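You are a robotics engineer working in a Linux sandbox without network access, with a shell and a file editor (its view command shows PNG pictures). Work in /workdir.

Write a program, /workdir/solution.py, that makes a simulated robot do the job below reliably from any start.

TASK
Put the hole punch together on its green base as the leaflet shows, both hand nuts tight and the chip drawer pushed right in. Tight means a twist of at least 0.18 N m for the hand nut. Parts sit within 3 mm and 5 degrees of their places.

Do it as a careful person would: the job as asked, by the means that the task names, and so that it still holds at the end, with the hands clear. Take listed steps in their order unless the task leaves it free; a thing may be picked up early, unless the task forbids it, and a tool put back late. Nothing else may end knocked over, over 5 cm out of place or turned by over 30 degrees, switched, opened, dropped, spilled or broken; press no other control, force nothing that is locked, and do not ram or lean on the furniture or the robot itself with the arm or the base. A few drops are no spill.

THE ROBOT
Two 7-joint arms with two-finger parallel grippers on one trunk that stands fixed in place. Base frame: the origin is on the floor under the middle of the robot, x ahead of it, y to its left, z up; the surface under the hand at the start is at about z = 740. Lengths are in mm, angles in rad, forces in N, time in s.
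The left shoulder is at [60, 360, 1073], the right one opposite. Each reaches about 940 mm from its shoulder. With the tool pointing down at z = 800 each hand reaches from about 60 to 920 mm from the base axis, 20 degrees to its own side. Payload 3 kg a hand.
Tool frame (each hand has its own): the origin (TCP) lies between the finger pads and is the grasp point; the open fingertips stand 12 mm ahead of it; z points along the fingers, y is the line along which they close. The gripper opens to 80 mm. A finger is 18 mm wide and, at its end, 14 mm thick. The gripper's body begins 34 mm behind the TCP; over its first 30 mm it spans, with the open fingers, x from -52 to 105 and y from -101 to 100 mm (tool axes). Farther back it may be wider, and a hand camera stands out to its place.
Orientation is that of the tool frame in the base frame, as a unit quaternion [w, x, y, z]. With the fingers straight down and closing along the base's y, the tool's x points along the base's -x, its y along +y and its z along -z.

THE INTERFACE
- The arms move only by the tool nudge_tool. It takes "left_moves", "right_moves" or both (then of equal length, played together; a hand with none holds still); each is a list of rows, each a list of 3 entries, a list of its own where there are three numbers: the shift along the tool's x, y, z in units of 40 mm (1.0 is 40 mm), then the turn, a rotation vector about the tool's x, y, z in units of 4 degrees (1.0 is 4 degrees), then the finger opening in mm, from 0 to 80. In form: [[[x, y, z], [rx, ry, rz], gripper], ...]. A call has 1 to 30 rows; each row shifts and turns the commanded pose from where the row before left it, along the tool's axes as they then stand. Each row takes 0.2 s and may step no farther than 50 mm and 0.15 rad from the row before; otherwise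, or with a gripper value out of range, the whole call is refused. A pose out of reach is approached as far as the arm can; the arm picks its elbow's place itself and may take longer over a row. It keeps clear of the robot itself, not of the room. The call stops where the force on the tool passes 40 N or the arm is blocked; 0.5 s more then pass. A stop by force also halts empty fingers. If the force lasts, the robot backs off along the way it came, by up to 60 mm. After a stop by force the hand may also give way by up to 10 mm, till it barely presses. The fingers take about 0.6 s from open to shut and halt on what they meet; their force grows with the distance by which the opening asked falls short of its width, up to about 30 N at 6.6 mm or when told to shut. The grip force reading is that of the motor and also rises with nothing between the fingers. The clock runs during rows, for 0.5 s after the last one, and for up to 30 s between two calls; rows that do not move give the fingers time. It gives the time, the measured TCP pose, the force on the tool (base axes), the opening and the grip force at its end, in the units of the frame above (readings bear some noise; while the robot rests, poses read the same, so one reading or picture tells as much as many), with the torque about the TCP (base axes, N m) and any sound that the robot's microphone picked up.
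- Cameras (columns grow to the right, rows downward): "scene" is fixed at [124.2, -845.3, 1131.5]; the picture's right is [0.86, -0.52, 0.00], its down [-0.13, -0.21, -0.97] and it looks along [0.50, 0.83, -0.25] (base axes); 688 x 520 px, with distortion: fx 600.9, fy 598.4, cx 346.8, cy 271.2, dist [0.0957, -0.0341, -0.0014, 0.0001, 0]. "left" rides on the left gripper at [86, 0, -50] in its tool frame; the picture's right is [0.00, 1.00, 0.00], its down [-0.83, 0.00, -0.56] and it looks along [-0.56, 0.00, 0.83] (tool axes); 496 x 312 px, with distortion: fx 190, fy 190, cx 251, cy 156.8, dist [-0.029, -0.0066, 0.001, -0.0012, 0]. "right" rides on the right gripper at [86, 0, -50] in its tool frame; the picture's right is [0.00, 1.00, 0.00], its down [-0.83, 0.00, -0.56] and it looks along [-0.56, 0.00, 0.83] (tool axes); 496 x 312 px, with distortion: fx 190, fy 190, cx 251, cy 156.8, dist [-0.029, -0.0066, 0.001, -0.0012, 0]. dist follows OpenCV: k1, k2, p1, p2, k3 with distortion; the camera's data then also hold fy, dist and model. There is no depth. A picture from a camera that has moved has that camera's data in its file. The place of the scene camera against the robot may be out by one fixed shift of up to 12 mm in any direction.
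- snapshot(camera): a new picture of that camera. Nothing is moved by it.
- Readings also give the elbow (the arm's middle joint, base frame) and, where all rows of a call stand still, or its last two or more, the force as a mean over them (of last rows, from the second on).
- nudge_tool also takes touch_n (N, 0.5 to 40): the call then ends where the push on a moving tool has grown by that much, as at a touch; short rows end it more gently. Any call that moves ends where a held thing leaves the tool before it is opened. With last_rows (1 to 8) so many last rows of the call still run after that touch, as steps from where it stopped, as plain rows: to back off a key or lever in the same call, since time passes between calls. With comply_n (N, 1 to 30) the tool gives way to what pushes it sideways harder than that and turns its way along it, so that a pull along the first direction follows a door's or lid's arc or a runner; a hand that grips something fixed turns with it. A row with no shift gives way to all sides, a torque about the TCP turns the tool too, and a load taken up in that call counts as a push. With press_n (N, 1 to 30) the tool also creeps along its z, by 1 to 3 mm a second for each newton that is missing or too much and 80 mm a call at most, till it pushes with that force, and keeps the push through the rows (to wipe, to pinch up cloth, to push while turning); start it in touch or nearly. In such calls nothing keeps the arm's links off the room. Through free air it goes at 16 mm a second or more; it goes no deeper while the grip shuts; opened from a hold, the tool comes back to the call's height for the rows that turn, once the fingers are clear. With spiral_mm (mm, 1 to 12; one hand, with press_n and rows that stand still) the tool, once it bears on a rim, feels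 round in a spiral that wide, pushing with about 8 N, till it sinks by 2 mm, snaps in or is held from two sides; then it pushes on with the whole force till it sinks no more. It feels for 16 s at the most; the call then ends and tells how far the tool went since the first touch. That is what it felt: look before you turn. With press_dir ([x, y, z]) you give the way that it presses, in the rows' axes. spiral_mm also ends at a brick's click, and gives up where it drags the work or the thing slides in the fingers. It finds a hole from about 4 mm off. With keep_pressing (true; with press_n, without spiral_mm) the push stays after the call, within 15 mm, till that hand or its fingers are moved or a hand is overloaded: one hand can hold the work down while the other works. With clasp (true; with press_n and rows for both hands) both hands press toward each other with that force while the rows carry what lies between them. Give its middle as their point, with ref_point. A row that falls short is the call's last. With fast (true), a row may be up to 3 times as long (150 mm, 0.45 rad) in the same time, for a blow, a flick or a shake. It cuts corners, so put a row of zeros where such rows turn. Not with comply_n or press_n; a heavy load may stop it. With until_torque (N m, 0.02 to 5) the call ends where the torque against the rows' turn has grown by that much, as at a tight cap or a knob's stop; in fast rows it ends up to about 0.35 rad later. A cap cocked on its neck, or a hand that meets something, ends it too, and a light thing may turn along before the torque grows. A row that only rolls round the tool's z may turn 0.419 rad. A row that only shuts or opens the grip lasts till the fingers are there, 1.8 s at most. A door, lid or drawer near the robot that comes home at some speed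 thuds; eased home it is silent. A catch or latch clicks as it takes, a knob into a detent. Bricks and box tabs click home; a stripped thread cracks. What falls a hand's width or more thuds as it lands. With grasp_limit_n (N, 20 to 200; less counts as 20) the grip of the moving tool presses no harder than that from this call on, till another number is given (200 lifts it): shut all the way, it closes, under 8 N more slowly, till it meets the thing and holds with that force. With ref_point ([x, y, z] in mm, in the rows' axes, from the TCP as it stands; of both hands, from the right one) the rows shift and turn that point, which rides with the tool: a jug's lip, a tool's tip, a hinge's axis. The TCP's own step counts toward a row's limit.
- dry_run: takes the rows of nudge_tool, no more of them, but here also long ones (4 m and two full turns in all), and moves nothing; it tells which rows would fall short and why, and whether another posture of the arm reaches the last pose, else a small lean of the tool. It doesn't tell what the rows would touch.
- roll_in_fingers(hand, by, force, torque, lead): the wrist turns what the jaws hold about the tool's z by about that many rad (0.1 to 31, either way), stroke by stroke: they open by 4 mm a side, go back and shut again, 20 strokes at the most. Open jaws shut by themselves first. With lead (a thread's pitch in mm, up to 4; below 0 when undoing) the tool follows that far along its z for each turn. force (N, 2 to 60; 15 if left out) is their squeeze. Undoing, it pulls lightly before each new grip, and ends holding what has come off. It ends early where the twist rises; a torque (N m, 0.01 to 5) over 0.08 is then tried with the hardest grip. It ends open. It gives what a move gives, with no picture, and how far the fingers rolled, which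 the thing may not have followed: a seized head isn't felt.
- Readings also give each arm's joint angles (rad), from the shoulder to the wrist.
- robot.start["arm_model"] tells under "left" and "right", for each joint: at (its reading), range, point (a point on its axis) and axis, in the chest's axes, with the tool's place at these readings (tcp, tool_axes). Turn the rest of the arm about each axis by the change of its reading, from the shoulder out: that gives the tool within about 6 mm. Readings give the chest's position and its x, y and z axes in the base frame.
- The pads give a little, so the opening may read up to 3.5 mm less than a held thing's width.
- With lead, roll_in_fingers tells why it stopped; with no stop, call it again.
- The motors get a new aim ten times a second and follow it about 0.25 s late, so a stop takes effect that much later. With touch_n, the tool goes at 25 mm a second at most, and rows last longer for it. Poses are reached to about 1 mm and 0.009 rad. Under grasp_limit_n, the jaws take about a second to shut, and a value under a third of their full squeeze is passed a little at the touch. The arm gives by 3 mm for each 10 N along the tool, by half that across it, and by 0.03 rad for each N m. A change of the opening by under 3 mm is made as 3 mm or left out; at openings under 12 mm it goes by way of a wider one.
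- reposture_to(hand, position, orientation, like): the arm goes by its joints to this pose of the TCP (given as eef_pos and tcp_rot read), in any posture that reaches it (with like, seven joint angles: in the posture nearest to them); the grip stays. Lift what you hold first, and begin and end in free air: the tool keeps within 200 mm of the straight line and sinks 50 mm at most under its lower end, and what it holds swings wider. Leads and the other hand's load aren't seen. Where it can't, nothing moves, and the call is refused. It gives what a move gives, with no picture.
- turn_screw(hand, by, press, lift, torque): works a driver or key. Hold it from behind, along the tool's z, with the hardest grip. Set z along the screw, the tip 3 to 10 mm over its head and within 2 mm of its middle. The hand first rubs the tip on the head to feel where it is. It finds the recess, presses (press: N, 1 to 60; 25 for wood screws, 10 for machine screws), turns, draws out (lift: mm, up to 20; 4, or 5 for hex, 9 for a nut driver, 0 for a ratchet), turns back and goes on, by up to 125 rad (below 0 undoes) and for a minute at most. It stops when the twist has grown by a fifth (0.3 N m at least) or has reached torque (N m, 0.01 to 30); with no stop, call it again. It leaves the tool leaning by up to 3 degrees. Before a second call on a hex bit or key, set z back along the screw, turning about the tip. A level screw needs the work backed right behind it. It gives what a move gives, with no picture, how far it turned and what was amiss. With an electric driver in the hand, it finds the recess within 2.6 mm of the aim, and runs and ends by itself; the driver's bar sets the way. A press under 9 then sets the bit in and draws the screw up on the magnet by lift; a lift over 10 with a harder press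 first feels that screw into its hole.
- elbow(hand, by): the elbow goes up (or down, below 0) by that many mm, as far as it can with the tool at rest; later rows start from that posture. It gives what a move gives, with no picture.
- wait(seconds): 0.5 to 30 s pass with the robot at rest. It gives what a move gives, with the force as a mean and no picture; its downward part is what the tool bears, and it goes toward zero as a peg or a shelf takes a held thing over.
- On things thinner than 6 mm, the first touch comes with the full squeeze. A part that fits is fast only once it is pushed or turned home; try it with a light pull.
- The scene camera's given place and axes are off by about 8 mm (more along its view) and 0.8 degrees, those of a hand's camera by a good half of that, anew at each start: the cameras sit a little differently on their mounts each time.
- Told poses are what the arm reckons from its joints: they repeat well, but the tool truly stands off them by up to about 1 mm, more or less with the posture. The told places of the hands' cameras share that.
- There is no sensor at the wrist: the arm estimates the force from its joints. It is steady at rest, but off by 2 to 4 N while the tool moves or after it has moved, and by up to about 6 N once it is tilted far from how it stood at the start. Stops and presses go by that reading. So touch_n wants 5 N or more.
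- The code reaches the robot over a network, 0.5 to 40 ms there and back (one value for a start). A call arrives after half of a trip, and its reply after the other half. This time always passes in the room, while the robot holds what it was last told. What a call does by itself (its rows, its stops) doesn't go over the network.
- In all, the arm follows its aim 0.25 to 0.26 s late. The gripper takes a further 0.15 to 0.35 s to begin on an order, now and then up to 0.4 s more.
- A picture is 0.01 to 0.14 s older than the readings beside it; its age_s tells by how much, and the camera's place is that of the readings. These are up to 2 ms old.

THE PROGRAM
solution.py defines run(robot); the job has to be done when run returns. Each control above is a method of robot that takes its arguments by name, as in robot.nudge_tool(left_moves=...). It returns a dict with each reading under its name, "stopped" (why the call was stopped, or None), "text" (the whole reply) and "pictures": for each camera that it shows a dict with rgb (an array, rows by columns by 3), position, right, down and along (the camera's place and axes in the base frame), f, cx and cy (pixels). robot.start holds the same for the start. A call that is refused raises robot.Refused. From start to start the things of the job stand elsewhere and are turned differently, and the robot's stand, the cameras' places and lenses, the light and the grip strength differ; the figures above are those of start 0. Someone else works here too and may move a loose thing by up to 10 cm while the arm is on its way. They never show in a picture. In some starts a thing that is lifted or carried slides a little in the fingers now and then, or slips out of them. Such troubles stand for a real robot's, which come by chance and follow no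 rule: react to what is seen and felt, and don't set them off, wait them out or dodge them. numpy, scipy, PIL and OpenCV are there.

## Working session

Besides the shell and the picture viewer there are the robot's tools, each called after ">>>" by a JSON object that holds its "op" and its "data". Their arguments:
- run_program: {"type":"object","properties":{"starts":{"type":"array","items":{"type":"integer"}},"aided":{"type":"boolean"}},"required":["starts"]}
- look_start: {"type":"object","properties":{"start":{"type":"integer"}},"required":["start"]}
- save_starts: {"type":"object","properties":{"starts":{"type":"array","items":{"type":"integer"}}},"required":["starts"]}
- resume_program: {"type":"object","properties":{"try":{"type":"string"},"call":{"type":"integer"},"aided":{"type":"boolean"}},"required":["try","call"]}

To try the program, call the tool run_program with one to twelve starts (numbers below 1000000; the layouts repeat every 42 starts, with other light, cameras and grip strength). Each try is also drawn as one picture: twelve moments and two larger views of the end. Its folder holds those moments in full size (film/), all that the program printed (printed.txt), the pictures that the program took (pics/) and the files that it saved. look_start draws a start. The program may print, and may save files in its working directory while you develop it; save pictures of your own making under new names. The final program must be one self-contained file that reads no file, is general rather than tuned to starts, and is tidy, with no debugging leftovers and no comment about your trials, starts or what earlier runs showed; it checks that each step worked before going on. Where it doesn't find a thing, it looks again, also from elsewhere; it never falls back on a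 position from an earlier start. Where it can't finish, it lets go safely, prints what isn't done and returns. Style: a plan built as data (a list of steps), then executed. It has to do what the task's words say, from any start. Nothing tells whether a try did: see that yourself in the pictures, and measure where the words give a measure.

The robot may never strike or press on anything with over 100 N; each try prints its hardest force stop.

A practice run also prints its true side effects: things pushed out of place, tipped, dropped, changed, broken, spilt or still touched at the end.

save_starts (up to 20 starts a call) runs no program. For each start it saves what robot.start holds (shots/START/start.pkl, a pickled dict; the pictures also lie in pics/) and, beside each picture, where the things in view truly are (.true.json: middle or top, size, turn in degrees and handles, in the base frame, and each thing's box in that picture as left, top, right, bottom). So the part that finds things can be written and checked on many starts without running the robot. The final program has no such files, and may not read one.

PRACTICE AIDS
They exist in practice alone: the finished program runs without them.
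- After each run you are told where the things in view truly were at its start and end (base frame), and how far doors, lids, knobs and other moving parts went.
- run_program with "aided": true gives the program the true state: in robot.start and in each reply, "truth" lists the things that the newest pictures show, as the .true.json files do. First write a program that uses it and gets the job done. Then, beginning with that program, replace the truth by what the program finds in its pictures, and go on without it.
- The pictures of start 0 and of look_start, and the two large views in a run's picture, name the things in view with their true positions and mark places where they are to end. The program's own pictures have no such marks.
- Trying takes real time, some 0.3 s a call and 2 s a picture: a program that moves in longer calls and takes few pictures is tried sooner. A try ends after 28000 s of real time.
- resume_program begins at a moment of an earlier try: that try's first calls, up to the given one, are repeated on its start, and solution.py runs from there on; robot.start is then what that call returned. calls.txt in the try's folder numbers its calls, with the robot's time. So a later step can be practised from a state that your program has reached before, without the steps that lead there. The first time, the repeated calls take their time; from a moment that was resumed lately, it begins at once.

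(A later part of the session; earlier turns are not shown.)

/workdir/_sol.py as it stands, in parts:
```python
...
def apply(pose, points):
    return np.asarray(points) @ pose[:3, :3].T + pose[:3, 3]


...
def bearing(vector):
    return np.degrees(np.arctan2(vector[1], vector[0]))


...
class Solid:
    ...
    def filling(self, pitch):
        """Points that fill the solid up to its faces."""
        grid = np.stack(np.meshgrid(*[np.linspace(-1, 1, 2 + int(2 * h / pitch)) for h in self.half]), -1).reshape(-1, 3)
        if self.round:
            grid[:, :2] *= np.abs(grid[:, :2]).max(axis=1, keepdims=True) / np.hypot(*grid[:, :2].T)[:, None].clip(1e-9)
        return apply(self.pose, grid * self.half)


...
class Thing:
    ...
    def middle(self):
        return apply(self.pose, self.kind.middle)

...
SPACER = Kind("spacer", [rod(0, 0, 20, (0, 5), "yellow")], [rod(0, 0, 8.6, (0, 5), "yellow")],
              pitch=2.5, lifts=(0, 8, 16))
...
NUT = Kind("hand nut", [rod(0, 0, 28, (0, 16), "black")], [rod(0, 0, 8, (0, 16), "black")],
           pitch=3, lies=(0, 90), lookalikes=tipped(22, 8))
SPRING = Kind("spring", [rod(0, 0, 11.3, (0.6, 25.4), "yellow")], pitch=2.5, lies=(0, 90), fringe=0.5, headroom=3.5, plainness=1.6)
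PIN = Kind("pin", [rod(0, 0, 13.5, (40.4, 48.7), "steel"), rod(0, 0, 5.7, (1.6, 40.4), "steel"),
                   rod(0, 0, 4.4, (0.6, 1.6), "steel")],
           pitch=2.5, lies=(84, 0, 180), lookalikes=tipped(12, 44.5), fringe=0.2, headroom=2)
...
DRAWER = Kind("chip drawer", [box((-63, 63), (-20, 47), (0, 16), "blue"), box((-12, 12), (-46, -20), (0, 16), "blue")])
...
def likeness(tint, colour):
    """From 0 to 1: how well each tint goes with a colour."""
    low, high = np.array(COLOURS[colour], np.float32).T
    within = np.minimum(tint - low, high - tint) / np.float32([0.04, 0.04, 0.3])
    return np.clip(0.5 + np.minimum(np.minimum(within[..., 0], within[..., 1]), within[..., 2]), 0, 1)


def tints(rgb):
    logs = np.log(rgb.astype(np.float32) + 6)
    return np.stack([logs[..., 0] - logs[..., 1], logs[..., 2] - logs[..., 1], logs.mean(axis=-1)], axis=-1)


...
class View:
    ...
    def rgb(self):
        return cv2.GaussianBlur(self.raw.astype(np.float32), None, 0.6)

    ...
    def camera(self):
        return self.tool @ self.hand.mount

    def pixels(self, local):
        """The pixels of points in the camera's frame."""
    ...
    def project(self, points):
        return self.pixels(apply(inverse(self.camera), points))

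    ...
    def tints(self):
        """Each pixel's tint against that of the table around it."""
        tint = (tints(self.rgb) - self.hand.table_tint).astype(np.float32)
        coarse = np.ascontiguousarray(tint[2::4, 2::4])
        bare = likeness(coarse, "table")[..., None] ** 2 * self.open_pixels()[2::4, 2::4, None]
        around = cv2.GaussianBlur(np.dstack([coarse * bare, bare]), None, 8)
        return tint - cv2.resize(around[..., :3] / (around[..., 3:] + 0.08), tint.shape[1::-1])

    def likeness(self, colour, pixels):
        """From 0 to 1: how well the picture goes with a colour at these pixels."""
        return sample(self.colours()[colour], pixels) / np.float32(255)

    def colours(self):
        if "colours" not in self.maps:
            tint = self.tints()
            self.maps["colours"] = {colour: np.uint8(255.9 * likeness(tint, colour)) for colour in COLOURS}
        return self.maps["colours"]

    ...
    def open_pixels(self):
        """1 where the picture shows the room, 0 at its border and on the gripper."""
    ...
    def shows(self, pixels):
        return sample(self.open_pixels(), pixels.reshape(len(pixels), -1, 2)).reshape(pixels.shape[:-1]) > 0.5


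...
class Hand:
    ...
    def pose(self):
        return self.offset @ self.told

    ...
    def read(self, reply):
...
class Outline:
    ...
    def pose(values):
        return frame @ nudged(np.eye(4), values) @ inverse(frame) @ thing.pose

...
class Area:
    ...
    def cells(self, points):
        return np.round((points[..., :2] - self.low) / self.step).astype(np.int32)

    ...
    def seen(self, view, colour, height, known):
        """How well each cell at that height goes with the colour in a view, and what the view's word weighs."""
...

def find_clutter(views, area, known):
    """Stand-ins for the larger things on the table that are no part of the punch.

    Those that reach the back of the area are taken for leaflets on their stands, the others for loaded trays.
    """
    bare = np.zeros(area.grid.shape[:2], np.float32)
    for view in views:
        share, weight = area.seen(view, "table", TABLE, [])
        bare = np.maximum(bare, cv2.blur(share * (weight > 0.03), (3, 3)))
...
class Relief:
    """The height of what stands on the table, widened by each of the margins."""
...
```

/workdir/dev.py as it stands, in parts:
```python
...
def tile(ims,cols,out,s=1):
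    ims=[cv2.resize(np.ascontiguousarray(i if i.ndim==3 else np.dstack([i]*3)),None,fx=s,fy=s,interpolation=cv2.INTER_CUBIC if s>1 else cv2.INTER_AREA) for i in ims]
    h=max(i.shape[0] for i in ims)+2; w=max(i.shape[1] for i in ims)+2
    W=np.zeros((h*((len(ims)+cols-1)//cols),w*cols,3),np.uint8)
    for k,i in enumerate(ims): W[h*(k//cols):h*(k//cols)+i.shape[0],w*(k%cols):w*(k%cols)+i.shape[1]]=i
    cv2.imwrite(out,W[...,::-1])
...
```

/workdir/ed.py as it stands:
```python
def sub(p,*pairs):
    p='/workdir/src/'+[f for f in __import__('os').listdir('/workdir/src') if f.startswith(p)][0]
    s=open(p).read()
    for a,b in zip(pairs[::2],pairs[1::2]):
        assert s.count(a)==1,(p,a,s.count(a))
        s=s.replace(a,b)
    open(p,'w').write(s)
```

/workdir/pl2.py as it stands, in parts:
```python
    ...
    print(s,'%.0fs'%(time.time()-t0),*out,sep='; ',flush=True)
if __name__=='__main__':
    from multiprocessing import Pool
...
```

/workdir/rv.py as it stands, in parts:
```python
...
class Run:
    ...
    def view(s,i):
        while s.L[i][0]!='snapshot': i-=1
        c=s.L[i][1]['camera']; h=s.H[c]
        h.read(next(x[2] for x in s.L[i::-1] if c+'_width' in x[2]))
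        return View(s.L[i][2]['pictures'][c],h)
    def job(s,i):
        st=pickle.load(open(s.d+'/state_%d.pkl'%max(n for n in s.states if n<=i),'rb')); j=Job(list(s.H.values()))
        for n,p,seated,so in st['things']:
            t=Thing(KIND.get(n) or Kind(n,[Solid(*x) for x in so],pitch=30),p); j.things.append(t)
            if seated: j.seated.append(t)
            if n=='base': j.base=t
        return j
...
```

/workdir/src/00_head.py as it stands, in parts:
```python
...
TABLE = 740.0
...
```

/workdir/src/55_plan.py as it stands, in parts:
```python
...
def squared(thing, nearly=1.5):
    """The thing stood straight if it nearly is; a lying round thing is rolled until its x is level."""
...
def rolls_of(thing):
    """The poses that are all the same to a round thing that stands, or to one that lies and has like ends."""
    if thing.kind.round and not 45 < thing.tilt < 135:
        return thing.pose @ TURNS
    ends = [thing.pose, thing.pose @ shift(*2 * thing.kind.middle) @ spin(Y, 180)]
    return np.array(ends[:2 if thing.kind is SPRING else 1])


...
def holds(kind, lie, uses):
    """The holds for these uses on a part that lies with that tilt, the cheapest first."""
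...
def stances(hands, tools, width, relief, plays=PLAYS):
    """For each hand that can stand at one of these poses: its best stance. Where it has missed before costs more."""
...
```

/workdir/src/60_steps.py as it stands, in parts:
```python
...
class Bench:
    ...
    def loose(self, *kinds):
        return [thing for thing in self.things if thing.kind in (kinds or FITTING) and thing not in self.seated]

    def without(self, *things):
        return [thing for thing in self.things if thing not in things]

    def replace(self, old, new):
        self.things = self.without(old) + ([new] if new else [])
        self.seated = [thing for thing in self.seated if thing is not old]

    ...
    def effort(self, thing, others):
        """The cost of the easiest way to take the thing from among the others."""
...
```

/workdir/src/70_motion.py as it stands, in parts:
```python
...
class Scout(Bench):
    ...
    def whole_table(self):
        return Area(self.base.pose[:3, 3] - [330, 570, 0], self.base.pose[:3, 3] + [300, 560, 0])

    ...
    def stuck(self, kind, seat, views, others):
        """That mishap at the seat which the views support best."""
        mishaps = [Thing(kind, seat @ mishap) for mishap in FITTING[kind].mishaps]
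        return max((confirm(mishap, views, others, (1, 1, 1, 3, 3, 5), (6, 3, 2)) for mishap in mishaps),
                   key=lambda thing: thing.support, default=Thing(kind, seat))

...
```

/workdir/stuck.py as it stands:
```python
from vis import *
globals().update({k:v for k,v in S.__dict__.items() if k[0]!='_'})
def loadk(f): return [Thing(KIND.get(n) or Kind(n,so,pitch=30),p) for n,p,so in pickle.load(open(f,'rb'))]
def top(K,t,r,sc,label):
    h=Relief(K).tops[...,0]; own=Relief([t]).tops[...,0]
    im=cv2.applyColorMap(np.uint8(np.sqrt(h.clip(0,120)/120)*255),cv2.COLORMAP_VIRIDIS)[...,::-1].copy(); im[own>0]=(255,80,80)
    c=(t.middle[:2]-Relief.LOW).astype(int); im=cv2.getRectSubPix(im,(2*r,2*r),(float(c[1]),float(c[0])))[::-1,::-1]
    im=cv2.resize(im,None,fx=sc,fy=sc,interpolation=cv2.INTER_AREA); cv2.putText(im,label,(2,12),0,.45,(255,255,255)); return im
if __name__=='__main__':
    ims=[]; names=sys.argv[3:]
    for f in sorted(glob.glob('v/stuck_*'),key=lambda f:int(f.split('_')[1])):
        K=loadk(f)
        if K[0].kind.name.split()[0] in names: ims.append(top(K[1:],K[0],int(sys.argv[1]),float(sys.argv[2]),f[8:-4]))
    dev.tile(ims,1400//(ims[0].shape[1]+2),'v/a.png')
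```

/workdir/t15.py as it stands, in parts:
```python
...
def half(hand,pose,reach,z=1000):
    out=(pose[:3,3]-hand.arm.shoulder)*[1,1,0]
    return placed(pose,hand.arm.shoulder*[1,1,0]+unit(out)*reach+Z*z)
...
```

```bash
cd /workdir && export OMP_NUM_THREADS=1 OPENBLAS_NUM_THREADS=1 && cat > t20.py <<'E'
from rv import *
import stuck
r=Run('048_start179'); j=r.job(544)
d=j.loose(DRAWER)[0]
print(d.middle,d.tilt,bearing(d.pose[:3,0]))
for t in j.things:
    if t not in j.seated: print(t.kind.name,t.middle.round(),round(bearing(t.pose[:3,0])), [s.half.round() for s in t.kind.solids] if t.kind.name in('tray','leaflet') else '')
print('effort',j.effort(d,j.without(d)), j.effort(d,[]))
for uses in (('fit',),('drag',)):
  for h in holds(DRAWER,0,uses):
    a=stances(j.hands,rolls_of(squared(d))@h.tool,h.width,Relief(j.without(d))); b=stances(j.hands,rolls_of(squared(d))@h.tool,h.width,Relief([]))
    print(uses,round(h.cost,1),apply(d.pose@h.tool,0*Z).round(),[(k.side,round(v.cost,1)) for k,v in a.items()],[(k.side,round(v.cost,1)) for k,v in b.items()])
im=stuck.top(j.without(d),d,200,1.5,'')
v=[r.view(i) for i in (547,549,551)]
dev.tile([im]+[r.L[i][2]['pictures'][r.L[i][1]['camera']]['rgb'] for i in range(545,552) if r.L[i][0]=='snapshot'],2,'v/a.png')
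E
python t20.py
```

```text
[ 786.92 -349.31  747.96] 0.011685219121133168 37.09383235975469
base [629.  50. 775.] -90 
board [ 629. -165.  754.] 0 
slat rest [618. 234. 744.] 10 
chip drawer [ 787. -349.  748.] 37 
tray [ 322. -495.  756.] 90 [array([22., 20.,  4.]), array([ 5.,  5., 16.])]
tray [ 311. -383.  756.] 90 [array([28.,  9.,  4.]), array([ 9.,  5., 16.])]
tray [320. 497. 756.] 90 [array([108.,  18.,   4.]), array([89.,  5., 16.])]
tray [616. 479. 756.] 90 [array([ 60., 104.,   4.]), array([41., 85., 16.])]
tray [607. 592. 756.] 0 [array([47., 13.,  4.]), array([28.,  5., 16.])]
leaflet [ 837. -531.  852.] -148 [array([152., 170.,  52.]), array([152.,  16.,   8.])]
leaflet [919. 535. 852.] -89 [array([ 79., 170.,  52.]), array([79., 16.,  8.])]
leaflet [942.  38. 852.] -90 [array([204., 170.,  52.]), array([204.,  16.,   8.])]
leaflet [1002. -223.  852.] -90 [array([ 45., 170.,  52.]), array([45., 16.,  8.])]
effort 99.0 0.0003187390059926098
('fit',) 0.0 [ 807. -376.  754.] [] [('right', np.float64(0.0))]
('fit',) 0.0 [ 807. -376.  754.] [] [('right', np.float64(0.0))]
('fit',) 0.5 [ 810. -379.  754.] [] [('right', np.float64(0.0))]
('fit',) 0.5 [ 810. -379.  754.] [] [('right', np.float64(0.0))]
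('fit',) 1.2 [ 807. -376.  757.] [] [('right', np.float64(0.1))]
('fit',) 1.2 [ 807. -376.  757.] [] [('right', np.float64(1.4))]
('fit',) 1.2 [ 807. -376.  757.] [] [('right', np.float64(1.3))]
('fit',) 1.2 [ 807. -376.  757.] [] [('right', np.float64(0.1))]
('fit',) 1.8 [ 810. -379.  757.] [] [('right', np.float64(0.1))]
('fit',) 1.8 [ 810. -379.  757.] [] [('right', np.float64(1.7))]
('fit',) 1.8 [ 810. -379.  757.] [] [('right', np.float64(1.7))]
('fit',) 1.8 [ 810. -379.  757.] [] [('right', np.float64(0.1))]
('fit',) 2.5 [ 807. -376.  758.] [] [('right', np.float64(0.1))]
('fit',) 2.5 [ 807. -376.  758.] [] [('right', np.float64(0.1))]
('fit',) 3.0 [ 810. -379.  758.] [] [('right', np.float64(0.1))]
('fit',) 3.0 [ 810. -379.  758.] [] []
('fit',) 3.0 [ 810. -379.  758.] [] []
('fit',) 3.0 [ 810. -379.  758.] [] [('right', np.float64(0.1))]
('drag',) 0.0 [ 807. -376.  759.] [] [('right', np.float64(0.0))]
('drag',) 0.0 [ 807. -376.  759.] [] [('right', np.float64(0.0))]
('drag',) 0.5 [ 812. -382.  759.] [] [('right', np.float64(0.0))]
('drag',) 0.5 [ 812. -382.  759.] [] [('right', np.float64(0.0))]
('drag',) 1.2 [ 807. -376.  761.] [] [('right', np.float64(0.1))]
('drag',) 1.2 [ 807. -376.  761.] [] [('right', np.float64(1.3))]
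('drag',) 1.2 [ 807. -376.  761.] [] [('right', np.float64(1.3))]
('drag',) 1.2 [ 807. -376.  761.] [] [('right', np.float64(0.1))]
('drag',) 1.8 [ 812. -382.  761.] [] [('right', np.float64(0.1))]
('drag',) 1.8 [ 812. -382.  761.] [] [('right', np.float64(1.9))]
('drag',) 1.8 [ 812. -382.  761.] [] [('right', np.float64(1.9))]
('drag',) 1.8 [ 812. -382.  761.] [] [('right', np.float64(0.1))]
('drag',) 2.0 [ 807. -376.  763.] [] [('right', np.float64(0.0))]
('drag',) 2.0 [ 807. -376.  763.] [] [('right', np.float64(0.0))]
('drag',) 2.5 [ 807. -376.  762.] [] [('right', np.float64(0.1))]
('drag',) 2.5 [ 807. -376.  762.] [] []
('drag',) 2.5 [ 807. -376.  762.] [] []
('drag',) 2.5 [ 807. -376.  762.] [] [('right', np.float64(0.1))]
('drag',) 2.5 [ 812. -382.  763.] [] [('right', np.float64(0.0))]
('drag',) 2.5 [ 812. -382.  763.] [] [('right', np.float64(0.0))]
('drag',) 3.0 [ 812. -382.  762.] [] [('right', np.float64(0.1))]
('drag',) 3.0 [ 812. -382.  762.] [] []
('drag',) 3.0 [ 812. -382.  762.] [] []
('drag',) 3.0 [ 812. -382.  762.] [] [('right', np.float64(0.1))]
('drag',) 3.2 [ 807. -376.  765.] [] [('right', np.float64(0.1))]
('drag',) 3.2 [ 807. -376.  765.] [] [('right', np.float64(1.2))]
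('drag',) 3.2 [ 807. -376.  765.] [] [('right', np.float64(1.2))]
('drag',) 3.2 [ 807. -376.  765.] [] [('right', np.float64(0.1))]
('drag',) 3.8 [ 812. -382.  765.] [] [('right', np.float64(0.1))]
('drag',) 3.8 [ 812. -382.  765.] [] [('right', np.float64(1.9))]
('drag',) 3.8 [ 812. -382.  765.] [] [('right', np.float64(1.8))]
('drag',) 3.8 [ 812. -382.  765.] [] [('right', np.float64(0.1))]
('drag',) 4.5 [ 807. -376.  766.] [] [('right', np.float64(0.1))]
('drag',) 4.5 [ 807. -376.  766.] [] []
('drag',) 4.5 [ 807. -376.  766.] [] []
('drag',) 4.5 [ 807. -376.  766.] [] [('right', np.float64(0.1))]
('drag',) 5.0 [ 812. -382.  766.] [] [('right', np.float64(0.1))]
('drag',) 5.0 [ 812. -382.  766.] [] []
('drag',) 5.0 [ 812. -382.  766.] [] []
('drag',) 5.0 [ 812. -382.  766.] [] [('right', np.float64(0.1))]
```

View /workdir/v/a.png

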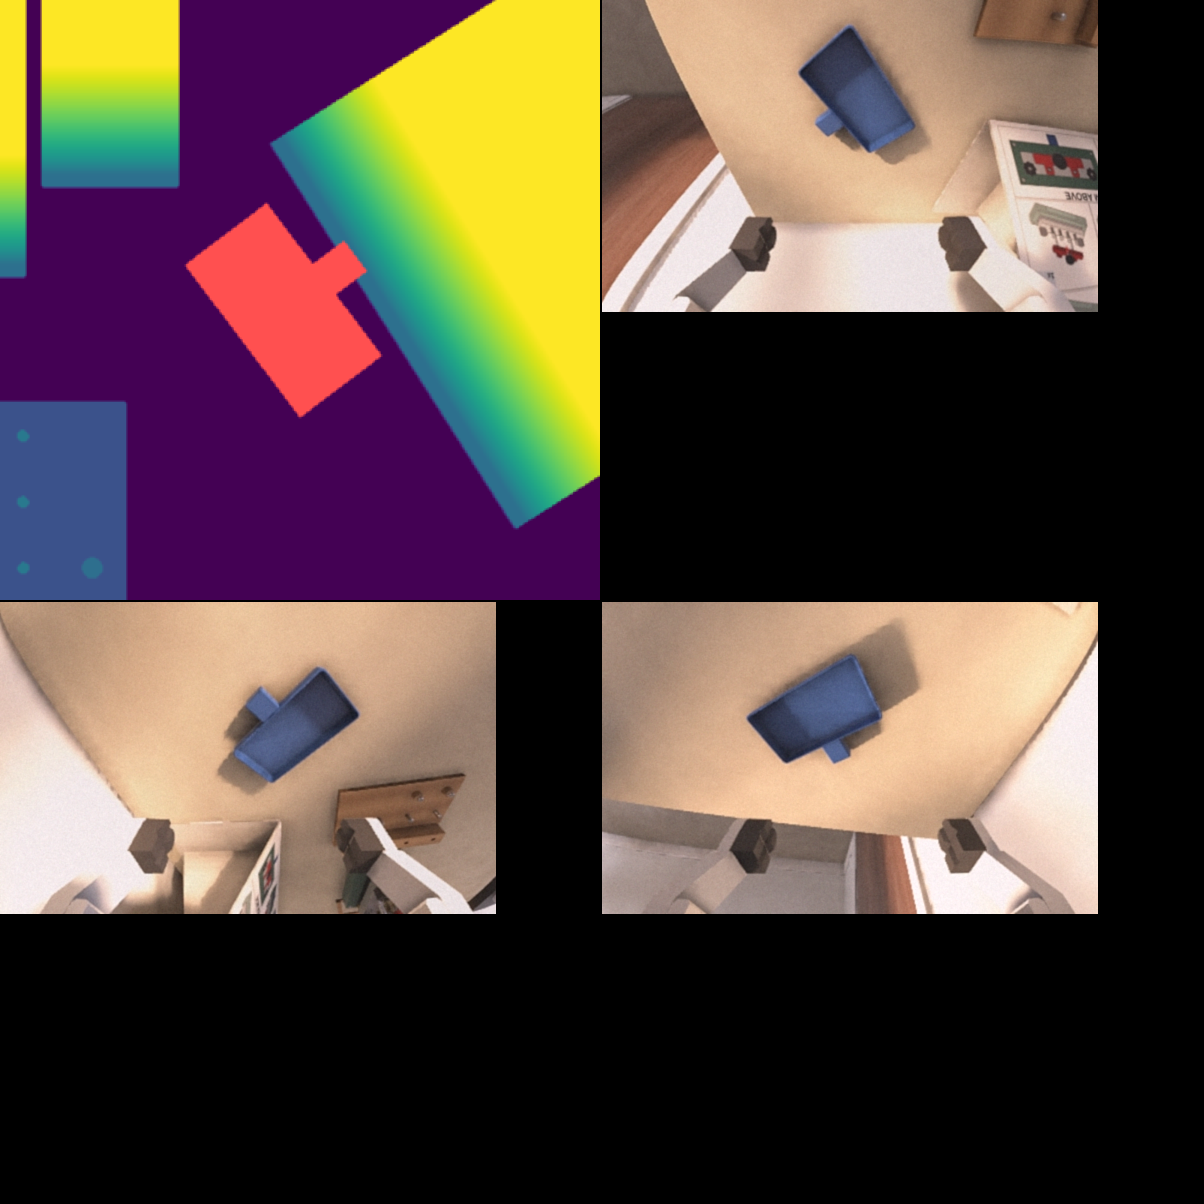

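```bash
cd /workdir && export OMP_NUM_THREADS=1 OPENBLAS_NUM_THREADS=1 && cat > t21.py <<'E'
from rv import *
def baremap(name):
    r=Run(name); j=r.job(min(n for n in r.states if n>0))
    n0=min(n for n in r.states if n>0)
    views=[r.view(i) for i in range(3,n0+1) if r.L[i][0]=='snapshot']
    area=j.whole_table()
    bare=np.zeros(area.grid.shape[:2],np.float32); seen=bare.copy()
    for view in views:
        share,weight=area.seen(view,'table',TABLE,[])
        bare=np.maximum(bare,cv2.blur(share*(weight>0.03),(3,3))); seen=np.maximum(seen,weight)
    im=np.uint8(np.dstack([bare*255,bare*255,np.maximum(bare*255,(seen<=0.03)*255)]))
    im=np.ascontiguousarray(im)
    for t in j.things:
        if t.kind.name in('tray','leaflet'):
            s=t.kind.solids[-1 if t.kind.name=='leaflet' else 0]
            cv2.polylines(im,[cv2.convexHull(np.ascontiguousarray(area.cells(apply(t.pose,s.corners))[:,::-1]))],True,(255,0,0),1)
    im=im[::-1,::-1].copy(); cv2.putText(im,name,(2,12),0,.45,(255,120,0)); return im
if __name__=='__main__':
    dev.tile([baremap(n) for n in sys.argv[1:]],2,'v/a.png')
E
python t21.py 048_start179 048_start180 048_start214 048_start174 048_start175 048_start176 && echo ok
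```

```text
ok
```

View /workdir/v/a.png

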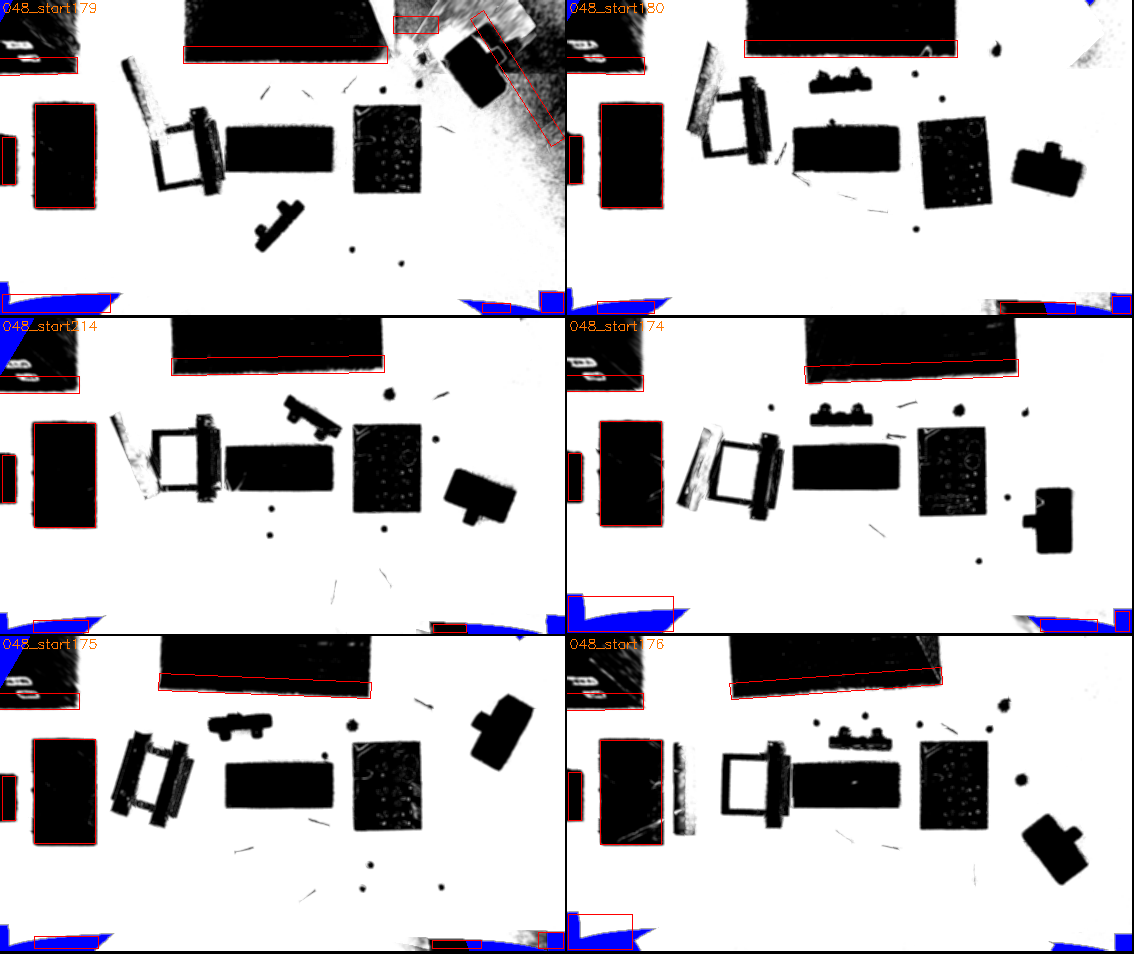

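```bash
cd /workdir && cat src/30_camera.py; grep -n "learn_table" -A14 src/35_hand.py
```

```text
# ---------------------------------------------------------------- pictures

# Colours as ranges of the logarithms of red / green, blue / green and brightness, against the table's.
COLOURS = {
    "table": [(-0.04, 0.045), (-0.06, 0.048), (-1.0, 0.5)],
    "green": [(-0.5, -0.15), (-0.08, 0.14), (-2, 0.4)],
    "steel": [(-0.14, 0.05), (0.048, 0.23), (-0.85, 1)],
    "slate": [(-0.14, 0.01), (0.07, 0.25), (-1.5, -0.15)],
    "black": [(-0.13, 0.06), (0.02, 0.23), (-3, -0.25)],
    "red": [(0.28, 1.5), (-0.03, 0.24), (-2, 0.5)],
    "blue": [(-0.6, -0.07), (0.27, 0.9), (-2, 0.5)],
    "yellow": [(-0.08, 0.25), (-1.5, -0.245), (-2, 1)],
    "wood": [(0.075, 0.28), (-0.245, -0.03), (-1.4, 0.4)],
}


def likeness(tint, colour):
    """From 0 to 1: how well each tint goes with a colour."""
    low, high = np.array(COLOURS[colour], np.float32).T
    within = np.minimum(tint - low, high - tint) / np.float32([0.04, 0.04, 0.3])
    return np.clip(0.5 + np.minimum(np.minimum(within[..., 0], within[..., 1]), within[..., 2]), 0, 1)


def tints(rgb):
    logs = np.log(rgb.astype(np.float32) + 6)
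    return np.stack([logs[..., 0] - logs[..., 1], logs[..., 2] - logs[..., 1], logs.mean(axis=-1)], axis=-1)


def commonest(values, widths):
    """The densest spot of a cloud of values."""
    middle = np.median(values, axis=0)
    for scale in (5, 3, 2, 1, 1, 1):
        weights = np.exp(-0.5 * (((values - middle) / (scale * np.array(widths))) ** 2).sum(axis=1)) + 1e-12
        middle = weights @ values / weights.sum()
    return middle


def sample(image, pixels):
    """The image's values at pixels given as rows by columns by 2."""
    return cv2.remap(image, pixels.astype(np.float32), None, cv2.INTER_LINEAR, borderMode=cv2.BORDER_REPLICATE)


class View:
    """One picture of a hand camera, with the pose of the tool that took it."""

    def __init__(self, picture, hand):
        self.hand, self.width, self.told = hand, hand.width, hand.told
        self.raw = picture["rgb"]
        self.lens = np.array([[picture["f"], 0, picture["cx"] - 0.5],
                              [0, picture.get("fy", picture["f"]), picture["cy"] - 0.5], [0, 0, 1]])
        self.distortion = np.array(picture["dist"], float)
        self.maps = {}

    @property
    def rgb(self):
        return cv2.GaussianBlur(self.raw.astype(np.float32), None, 0.6)

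    @property
    def tool(self):
        return self.hand.offset @ self.told

    @property
    def camera(self):
        return self.tool @ self.hand.mount

    def pixels(self, local):
        """The pixels of points in the camera's frame."""
        x, y = local[..., 0], local[..., 1]
        depth = np.maximum(local[..., 2], np.hypot(x, y) / 2)
        x, y = x / depth, y / depth
        k1, k2, p1, p2 = self.distortion[:4].tolist()
        (fx, _, cx), (_, fy, cy) = self.lens[:2].tolist()
        r2 = x * x + y * y
        radial = 1 + k1 * r2 + k2 * r2 * r2
        return np.stack([cx + fx * (x * radial + 2 * p1 * x * y + p2 * (r2 + 2 * x * x)),
                         cy + fy * (y * radial + 2 * p2 * x * y + p1 * (r2 + 2 * y * y))], axis=-1)

    def project(self, points):
        return self.pixels(apply(inverse(self.camera), points))

    def rays(self, pixels):
        flat = cv2.undistortPoints(np.reshape(pixels, (-1, 1, 2)).astype(float), self.lens, self.distortion)[:, 0]
        return unit(np.c_[flat, np.ones(len(flat))] @ self.camera[:3, :3].T)

    def at_height(self, pixels, height):
        rays, eye = self.rays(pixels), self.camera[:3, 3]
        return eye + rays * ((height - eye[2]) / np.minimum(rays[:, 2], -1e-3))[:, None]

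    def tints(self):
        """Each pixel's tint against that of the table around it."""
        tint = (tints(self.rgb) - self.hand.table_tint).astype(np.float32)
        coarse = np.ascontiguousarray(tint[2::4, 2::4])
        bare = likeness(coarse, "table")[..., None] ** 2 * self.open_pixels()[2::4, 2::4, None]
        around = cv2.GaussianBlur(np.dstack([coarse * bare, bare]), None, 8)
        return tint - cv2.resize(around[..., :3] / (around[..., 3:] + 0.08), tint.shape[1::-1])

    def likeness(self, colour, pixels):
        """From 0 to 1: how well the picture goes with a colour at these pixels."""
        return sample(self.colours()[colour], pixels) / np.float32(255)

    def colours(self):
        if "colours" not in self.maps:
            tint = self.tints()
            self.maps["colours"] = {colour: np.uint8(255.9 * likeness(tint, colour)) for colour in COLOURS}
        return self.maps["colours"]

    def shades(self):
        """Brightness, two colour differences and the likeness to steel: edges are looked for in these."""
        if "shades" not in self.maps:
            red, blue, light = self.hand.table_tint
            balanced = self.rgb / np.exp(light + np.array([red, 0, blue]) - (red + blue) / 3)
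            mixed = balanced @ [[0.33, 1.5, 0], [0.33, -1.5, -1.5], [0.33, 0, 1.5]]
            steel = cv2.GaussianBlur(self.colours()["steel"] / 1020, None, 0.7)
            self.maps["shades"] = np.dstack([mixed, steel]).astype(np.float32)
        return self.maps["shades"]

    def open_pixels(self):
        """1 where the picture shows the room, 0 at its border and on the gripper."""
        if "open" not in self.maps:
            to_camera = inverse(self.hand.mount)
            mask = np.zeros(self.raw.shape[:2], np.float32)
            mask[2:min(len(mask) - 2, int(self.pixels(apply(to_camera, [19, 70, -34]))[1])), 2:-2] = 1
            for side, sections in itertools.product((-1, 1), itertools.pairwise(FINGER_SECTIONS)):
                corners = [(x, side * (self.width / 2 + y), z) for z, depth, *ys in sections for x in (-depth, depth) for y in ys]
                outline = cv2.convexHull(self.pixels(apply(to_camera, corners)).astype(np.float32))
                cv2.fillConvexPoly(mask, np.round(outline).astype(np.int32), 0)
            self.maps["open"] = cv2.erode(mask, np.ones((3, 3)))
        return self.maps["open"]

    def shows(self, pixels):
        return sample(self.open_pixels(), pixels.reshape(len(pixels), -1, 2)).reshape(pixels.shape[:-1]) > 0.5


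# z, half the depth, and from where to where a finger stands out beyond half the opening
FINGER_SECTIONS = [(11.2, 9, 0.5, 14), (-5.5, 9, 0.5, 16), (-23, 11, 9, 27), (-38, 11, 0, 27)]
25:        self.learn_table([View(picture, self)])
26-
27-    @property
28-    def pose(self):
29-        return self.offset @ self.told
30-
31:    def learn_table(self, views):
32-        upper = np.concatenate([tints(view.rgb[:200:4, ::4]).reshape(-1, 3) for view in views])
33-        self.table_tint = commonest(upper, [0.02, 0.02, 0.3])
34-
35-    def read(self, reply):
36-        w, x, y, z = reply[self.side + "_tcp_rot"]
37-        self.told = pose_of(reply[self.side + "_eef_pos"], Rotation.from_quat([x, y, z, w]).as_matrix().T)
38-        self.joints = np.array(reply[self.side + "_joint angles"])
39-        self.width = reply[self.side + "_width"]
40-        self.force = np.array(reply[self.side + "_wrist_force"])  #D
41-        self.torque = np.array(reply[self.side + "_ft_torque"])  #D
42-        self.stopped = reply["stopped"] or ""
43-        if self.load and (self.width < 2 or "left the tool" in self.stopped):
44-            note("LOST", self.load.kind.name, self.pose[:3, 3], self.width, self.stopped[:80])  #D
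45-            self.load = None
```

```bash
cd /workdir && export OMP_NUM_THREADS=1 OPENBLAS_NUM_THREADS=1 && rm -rf src_bak13 && cp -r src src_bak13 && cat ed.py && python - <<'E'
from ed import sub
sub('30','''        """Each pixel's tint against that of the table around it."""
        tint = (tints(self.rgb) - self.hand.table_tint).astype(np.float32)
        coarse = np.ascontiguousarray(tint[2::4, 2::4])
        bare = likeness(coarse, "table")[..., None] ** 2 * self.open_pixels()[2::4, 2::4, None]
        around = cv2.GaussianBlur(np.dstack([coarse * bare, bare]), None, 8)
        return tint - cv2.resize(around[..., :3] / (around[..., 3:] + 0.08), tint.shape[1::-1])
''','''        """Each pixel's tint against that of the table around it, which is followed bit by bit into other light."""
        tint = (tints(self.rgb) - self.hand.table_tint).astype(np.float32)
        coarse, light = np.ascontiguousarray(tint[2::4, 2::4]), 0
        for _ in range(4):
            bare = likeness(coarse - light, "table")[..., None] ** 2 * self.open_pixels()[2::4, 2::4, None]
            around = cv2.GaussianBlur(np.dstack([coarse * bare, bare]), None, 8)
            light = around[..., :3] / (around[..., 3:] + 0.08)
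        return tint - cv2.resize(light, tint.shape[1::-1])
''')
E
sed -i 's/    for t in j.things:\n        if t.kind.name in/XX/' t21.py && python - <<'E'
s=open('/workdir/t21.py').read()
s=s.replace("for t in j.things:","for t in find_clutter(views,area,[t for t in j.things if t.kind.name not in ('tray','leaflet') and t.kind not in (NUT,SPACER,SPRING,PIN)]):")
open('/workdir/t21.py','w').write(s)
E
python t21.py 048_start179 048_start180 048_start214 048_start174 048_start175 048_start176 && echo ok
```

```text
def sub(p,*pairs):
    p='/workdir/src/'+[f for f in __import__('os').listdir('/workdir/src') if f.startswith(p)][0]
    s=open(p).read()
    for a,b in zip(pairs[::2],pairs[1::2]):
        assert s.count(a)==1,(p,a,s.count(a))
        s=s.replace(a,b)
    open(p,'w').write(s)
ok
```

View /workdir/v/a.png

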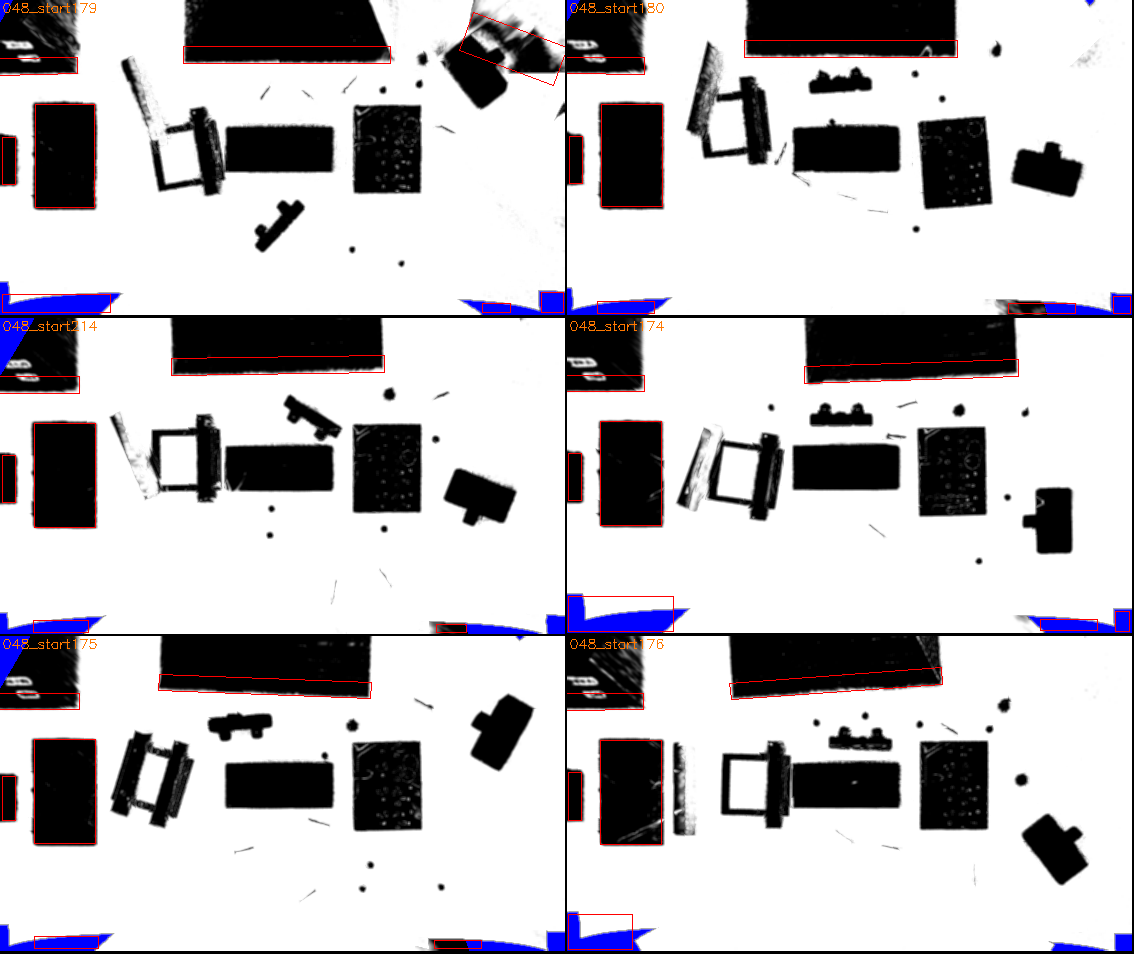

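```bash
cd /workdir && export OMP_NUM_THREADS=1 OPENBLAS_NUM_THREADS=1 && cat > t22.py <<'E'
from rv import *
r=Run('048_start179')
ims=[]
for i in range(3,35):
    if r.L[i][0]=='snapshot':
        v=r.view(i); p=np.array([[840,-450,740.]]); px=v.project(p)
        if v.shows(px)[0] and np.linalg.norm(v.camera[:3,3]-p)<600:
            a=v.raw.copy(); cv2.circle(a,tuple(int(x) for x in px[0]),5,(255,0,0),1)
            ims+= [a,np.dstack([v.colours()['table']]*3)]
            print(i,v.camera[:3,3].round(),v.tints()[int(px[0,1]),int(px[0,0])],tints(v.rgb)[int(px[0,1]),int(px[0,0])]-v.hand.table_tint, v.raw[int(px[0,1]),int(px[0,0])])
dev.tile(ims[:8],2,'v/a.png')
E
python t22.py
```

```text
19 [ 690. -280.  972.] [-0.07 -0.03  0.18] [-0.05 -0.09  0.51] [254 225 179]
```

View /workdir/v/a.png

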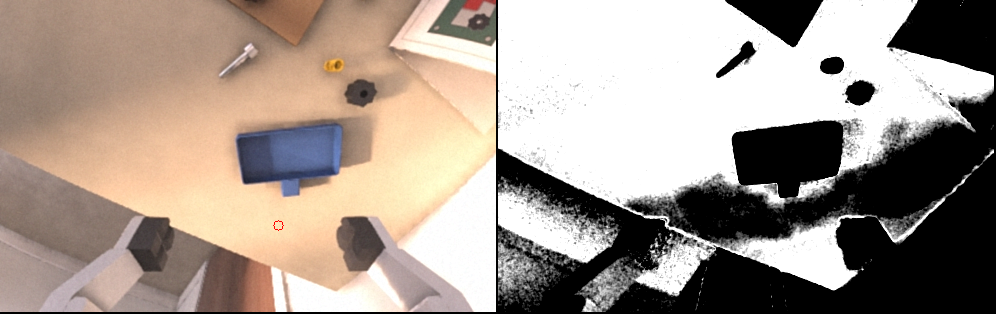

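```bash
cd /workdir && export OMP_NUM_THREADS=1 OPENBLAS_NUM_THREADS=1 && python - <<'E'
from ed import sub
sub('30','''        """Each pixel's tint against that of the table around it, which is followed bit by bit into other light."""
        tint = (tints(self.rgb) - self.hand.table_tint).astype(np.float32)
''','''        """Each pixel's tint against that of the table around it, which is followed bit by bit into other light.

        Where the picture is burnt out in red, nothing says that it is less red than the table.
        """
        tint = (tints(self.rgb) - self.hand.table_tint).astype(np.float32)
        tint[(self.rgb[..., 0] > 247) & (tint[..., 0] < 0), 0] = 0
''')
sub('45','''def find_clutter(views''','''def vacant(stand_in, views):
    """Whether the views show bare table where a stand-in was thought to be."""
    ground = apply(stand_in.pose, stand_in.kind.solids[-1].filling(12)) * [1, 1, 0] + TABLE * Z
    spots = [(view, view.project(ground)) for view in views]
    return np.max([view.likeness("table", pixels[None])[0] * view.shows(pixels) for view, pixels in spots], axis=0).mean() > 0.8


def find_clutter(views''')
E
cat > t23.py <<'E'
from rv import *
for name in sys.argv[1:]:
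    r=Run(name); j=r.job(100)
    snaps=[i for i in range(3,len(r.L)) if r.L[i][0]=='snapshot']
    best={}
    cl=[t for t in j.things if t.kind.name in('tray','leaflet')]
    rows=[]
    for i in snaps[:400]:
        v=r.view(i); row=[]
        for t in cl:
            g=apply(t.pose,t.kind.solids[-1].filling(12))*[1,1,0]+TABLE*Z; px=v.project(g)
            row.append(v.likeness('table',px[None])[0]*v.shows(px))
        rows.append(row)
    print(name,[(t.kind.name,t.middle[:2].round().tolist(),round(float(np.max([x[k] for x in rows],axis=0).mean()),2)) for k,t in enumerate(cl)])
E
python t23.py 048_start179 048_start180 048_start214 048_start174 048_start175 048_start176 046_start169 046_start170; python t21.py 048_start179 048_start180 048_start177 048_start178 048_start181 048_start182 && echo ok
```

```text
048_start179 [('tray', [322.0, -495.0], 1.0), ('tray', [311.0, -383.0], 1.0), ('tray', [320.0, 497.0], 1.0), ('tray', [616.0, 479.0], 0.01), ('tray', [607.0, 592.0], 0.32), ('leaflet', [837.0, -531.0], 0.97), ('leaflet', [919.0, 535.0], 0.49), ('leaflet', [942.0, 38.0], 0.89), ('leaflet', [1002.0, -223.0], 1.0)]
048_start180 [('tray', [370.0, -549.0], 1.0), ('tray', [364.0, -382.0], 1.0), ('tray', [365.0, 442.0], 1.0), ('tray', [668.0, 430.0], 0.0), ('tray', [660.0, 542.0], 0.08), ('leaflet', [971.0, 483.0], 0.59), ('leaflet', [1005.0, -9.0], 0.38)]
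048_start214 [('tray', [411.0, -390.0], 1.0), ('tray', [415.0, 388.0], 1.0), ('tray', [717.0, 380.0], 0.04), ('tray', [710.0, 492.0], 0.32), ('leaflet', [1020.0, 431.0], 0.71), ('leaflet', [1059.0, -45.0], 0.43)]
048_start174 [('tray', [273.0, -503.0], 0.95), ('tray', [265.0, -396.0], 1.0), ('tray', [288.0, 500.0], 1.0), ('tray', [567.0, 480.0], 0.01), ('tray', [560.0, 592.0], 0.46), ('leaflet', [871.0, 534.0], 0.63), ('leaflet', [895.0, -77.0], 0.37)]
048_start175 [('tray', [319.0, -392.0], 0.92), ('tray', [311.0, -204.0], 1.0), ('tray', [315.0, 577.0], 1.0), ('tray', [617.0, 580.0], 0.0), ('tray', [605.0, 692.0], 0.06), ('leaflet', [921.0, 631.0], 0.37), ('leaflet', [951.0, 174.0], 0.34)]
048_start176 [('tray', [338.0, 541.0], 1.0), ('tray', [617.0, 480.0], 0.05), ('tray', [609.0, 592.0], 0.34), ('leaflet', [920.0, 534.0], 0.49), ('leaflet', [957.0, 80.0], 0.59)]
046_start169 [('tray', [371.0, -451.0], 0.76), ('tray', [364.0, -281.0], 0.98), ('tray', [383.0, 568.0], 1.0), ('tray', [667.0, 530.0], 0.04), ('tray', [656.0, 642.0], 0.32), ('leaflet', [979.0, 50.0], 0.43), ('leaflet', [972.0, 583.0], 0.55)]
046_start170 [('tray', [376.0, -435.0], 1.0), ('tray', [383.0, 451.0], 1.0), ('tray', [667.0, 430.0], 0.0), ('tray', [660.0, 541.0], 0.08), ('leaflet', [970.0, 481.0], 0.32), ('leaflet', [984.0, -52.0], 0.42)]
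ok
```

```bash
cd /workdir && export OMP_NUM_THREADS=1 OPENBLAS_NUM_THREADS=1 && cat > t23.py <<'E'
from rv import *
for name in sys.argv[1:]:
    r=Run(name); j=r.job(100)
    snaps=[i for i in range(3,len(r.L)) if r.L[i][0]=='snapshot']
    cl=[t for t in j.things if t.kind.name in('tray','leaflet')]
    rows=[]
    for i in snaps[:400]:
        v=r.view(i); row=[]
        for t in cl:
            g=apply(t.pose,t.kind.solids[-1].filling(12))*[1,1,0]+TABLE*Z; px=v.project(g); sh=v.shows(px)
            row.append((v.likeness('table',px[None])[0]*sh,sh))
        rows.append(row)
    out=[]
    for k,t in enumerate(cl):
        a=np.array([x[k][0] for x in rows]); s=np.array([x[k][1] for x in rows])
        vals=[(a[i:i+3].sum(0)/s[i:i+3].sum(0).clip(1)).mean() for i in range(len(rows)-2)]
        out.append((t.kind.name[0],t.middle[:2].round().tolist(),round(float(max(vals)),2), round(float(vals[snaps.index(547)]),2) if 547 in snaps and '179' in name else ''))
    print(name,out)
E
python t23.py 048_start179 048_start180 048_start214 048_start174 048_start175 048_start176 046_start169 046_start170
```

```text
048_start179 [('t', [322.0, -495.0], 1.0, 0.0), ('t', [311.0, -383.0], 1.0, 0.0), ('t', [320.0, 497.0], 1.0, 0.0), ('t', [616.0, 479.0], 0.0, 0.0), ('t', [607.0, 592.0], 0.22, 0.0), ('l', [837.0, -531.0], 0.95, 0.92), ('l', [919.0, 535.0], 0.31, 0.0), ('l', [942.0, 38.0], 0.74, 0.56), ('l', [1002.0, -223.0], 1.0, 0.99)]
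048_start180 [('t', [370.0, -549.0], 1.0, ''), ('t', [364.0, -382.0], 1.0, ''), ('t', [365.0, 442.0], 1.0, ''), ('t', [668.0, 430.0], 0.0, ''), ('t', [660.0, 542.0], 0.05, ''), ('l', [971.0, 483.0], 0.29, ''), ('l', [1005.0, -9.0], 0.19, '')]
048_start214 [('t', [411.0, -390.0], 1.0, ''), ('t', [415.0, 388.0], 1.0, ''), ('t', [717.0, 380.0], 0.01, ''), ('t', [710.0, 492.0], 0.19, ''), ('l', [1020.0, 431.0], 0.35, ''), ('l', [1059.0, -45.0], 0.25, '')]
048_start174 [('t', [273.0, -503.0], 0.85, ''), ('t', [265.0, -396.0], 1.0, ''), ('t', [288.0, 500.0], 1.0, ''), ('t', [567.0, 480.0], 0.01, ''), ('t', [560.0, 592.0], 0.31, ''), ('l', [871.0, 534.0], 0.31, ''), ('l', [895.0, -77.0], 0.23, '')]
048_start175 [('t', [319.0, -392.0], 0.87, ''), ('t', [311.0, -204.0], 1.0, ''), ('t', [315.0, 577.0], 1.0, ''), ('t', [617.0, 580.0], 0.0, ''), ('t', [605.0, 692.0], 0.04, ''), ('l', [921.0, 631.0], 0.29, ''), ('l', [951.0, 174.0], 0.27, '')]
048_start176 [('t', [338.0, 541.0], 1.0, ''), ('t', [617.0, 480.0], 0.03, ''), ('t', [609.0, 592.0], 0.17, ''), ('l', [920.0, 534.0], 0.33, ''), ('l', [957.0, 80.0], 0.28, '')]
046_start169 [('t', [371.0, -451.0], 0.76, ''), ('t', [364.0, -281.0], 0.92, ''), ('t', [383.0, 568.0], 1.0, ''), ('t', [667.0, 530.0], 0.02, ''), ('t', [656.0, 642.0], 0.25, ''), ('l', [979.0, 50.0], 0.21, ''), ('l', [972.0, 583.0], 0.39, '')]
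046_start170 [('t', [376.0, -435.0], 1.0, ''), ('t', [383.0, 451.0], 1.0, ''), ('t', [667.0, 430.0], 0.0, ''), ('t', [660.0, 541.0], 0.07, ''), ('l', [970.0, 481.0], 0.29, ''), ('l', [984.0, -52.0], 0.24, '')]
```

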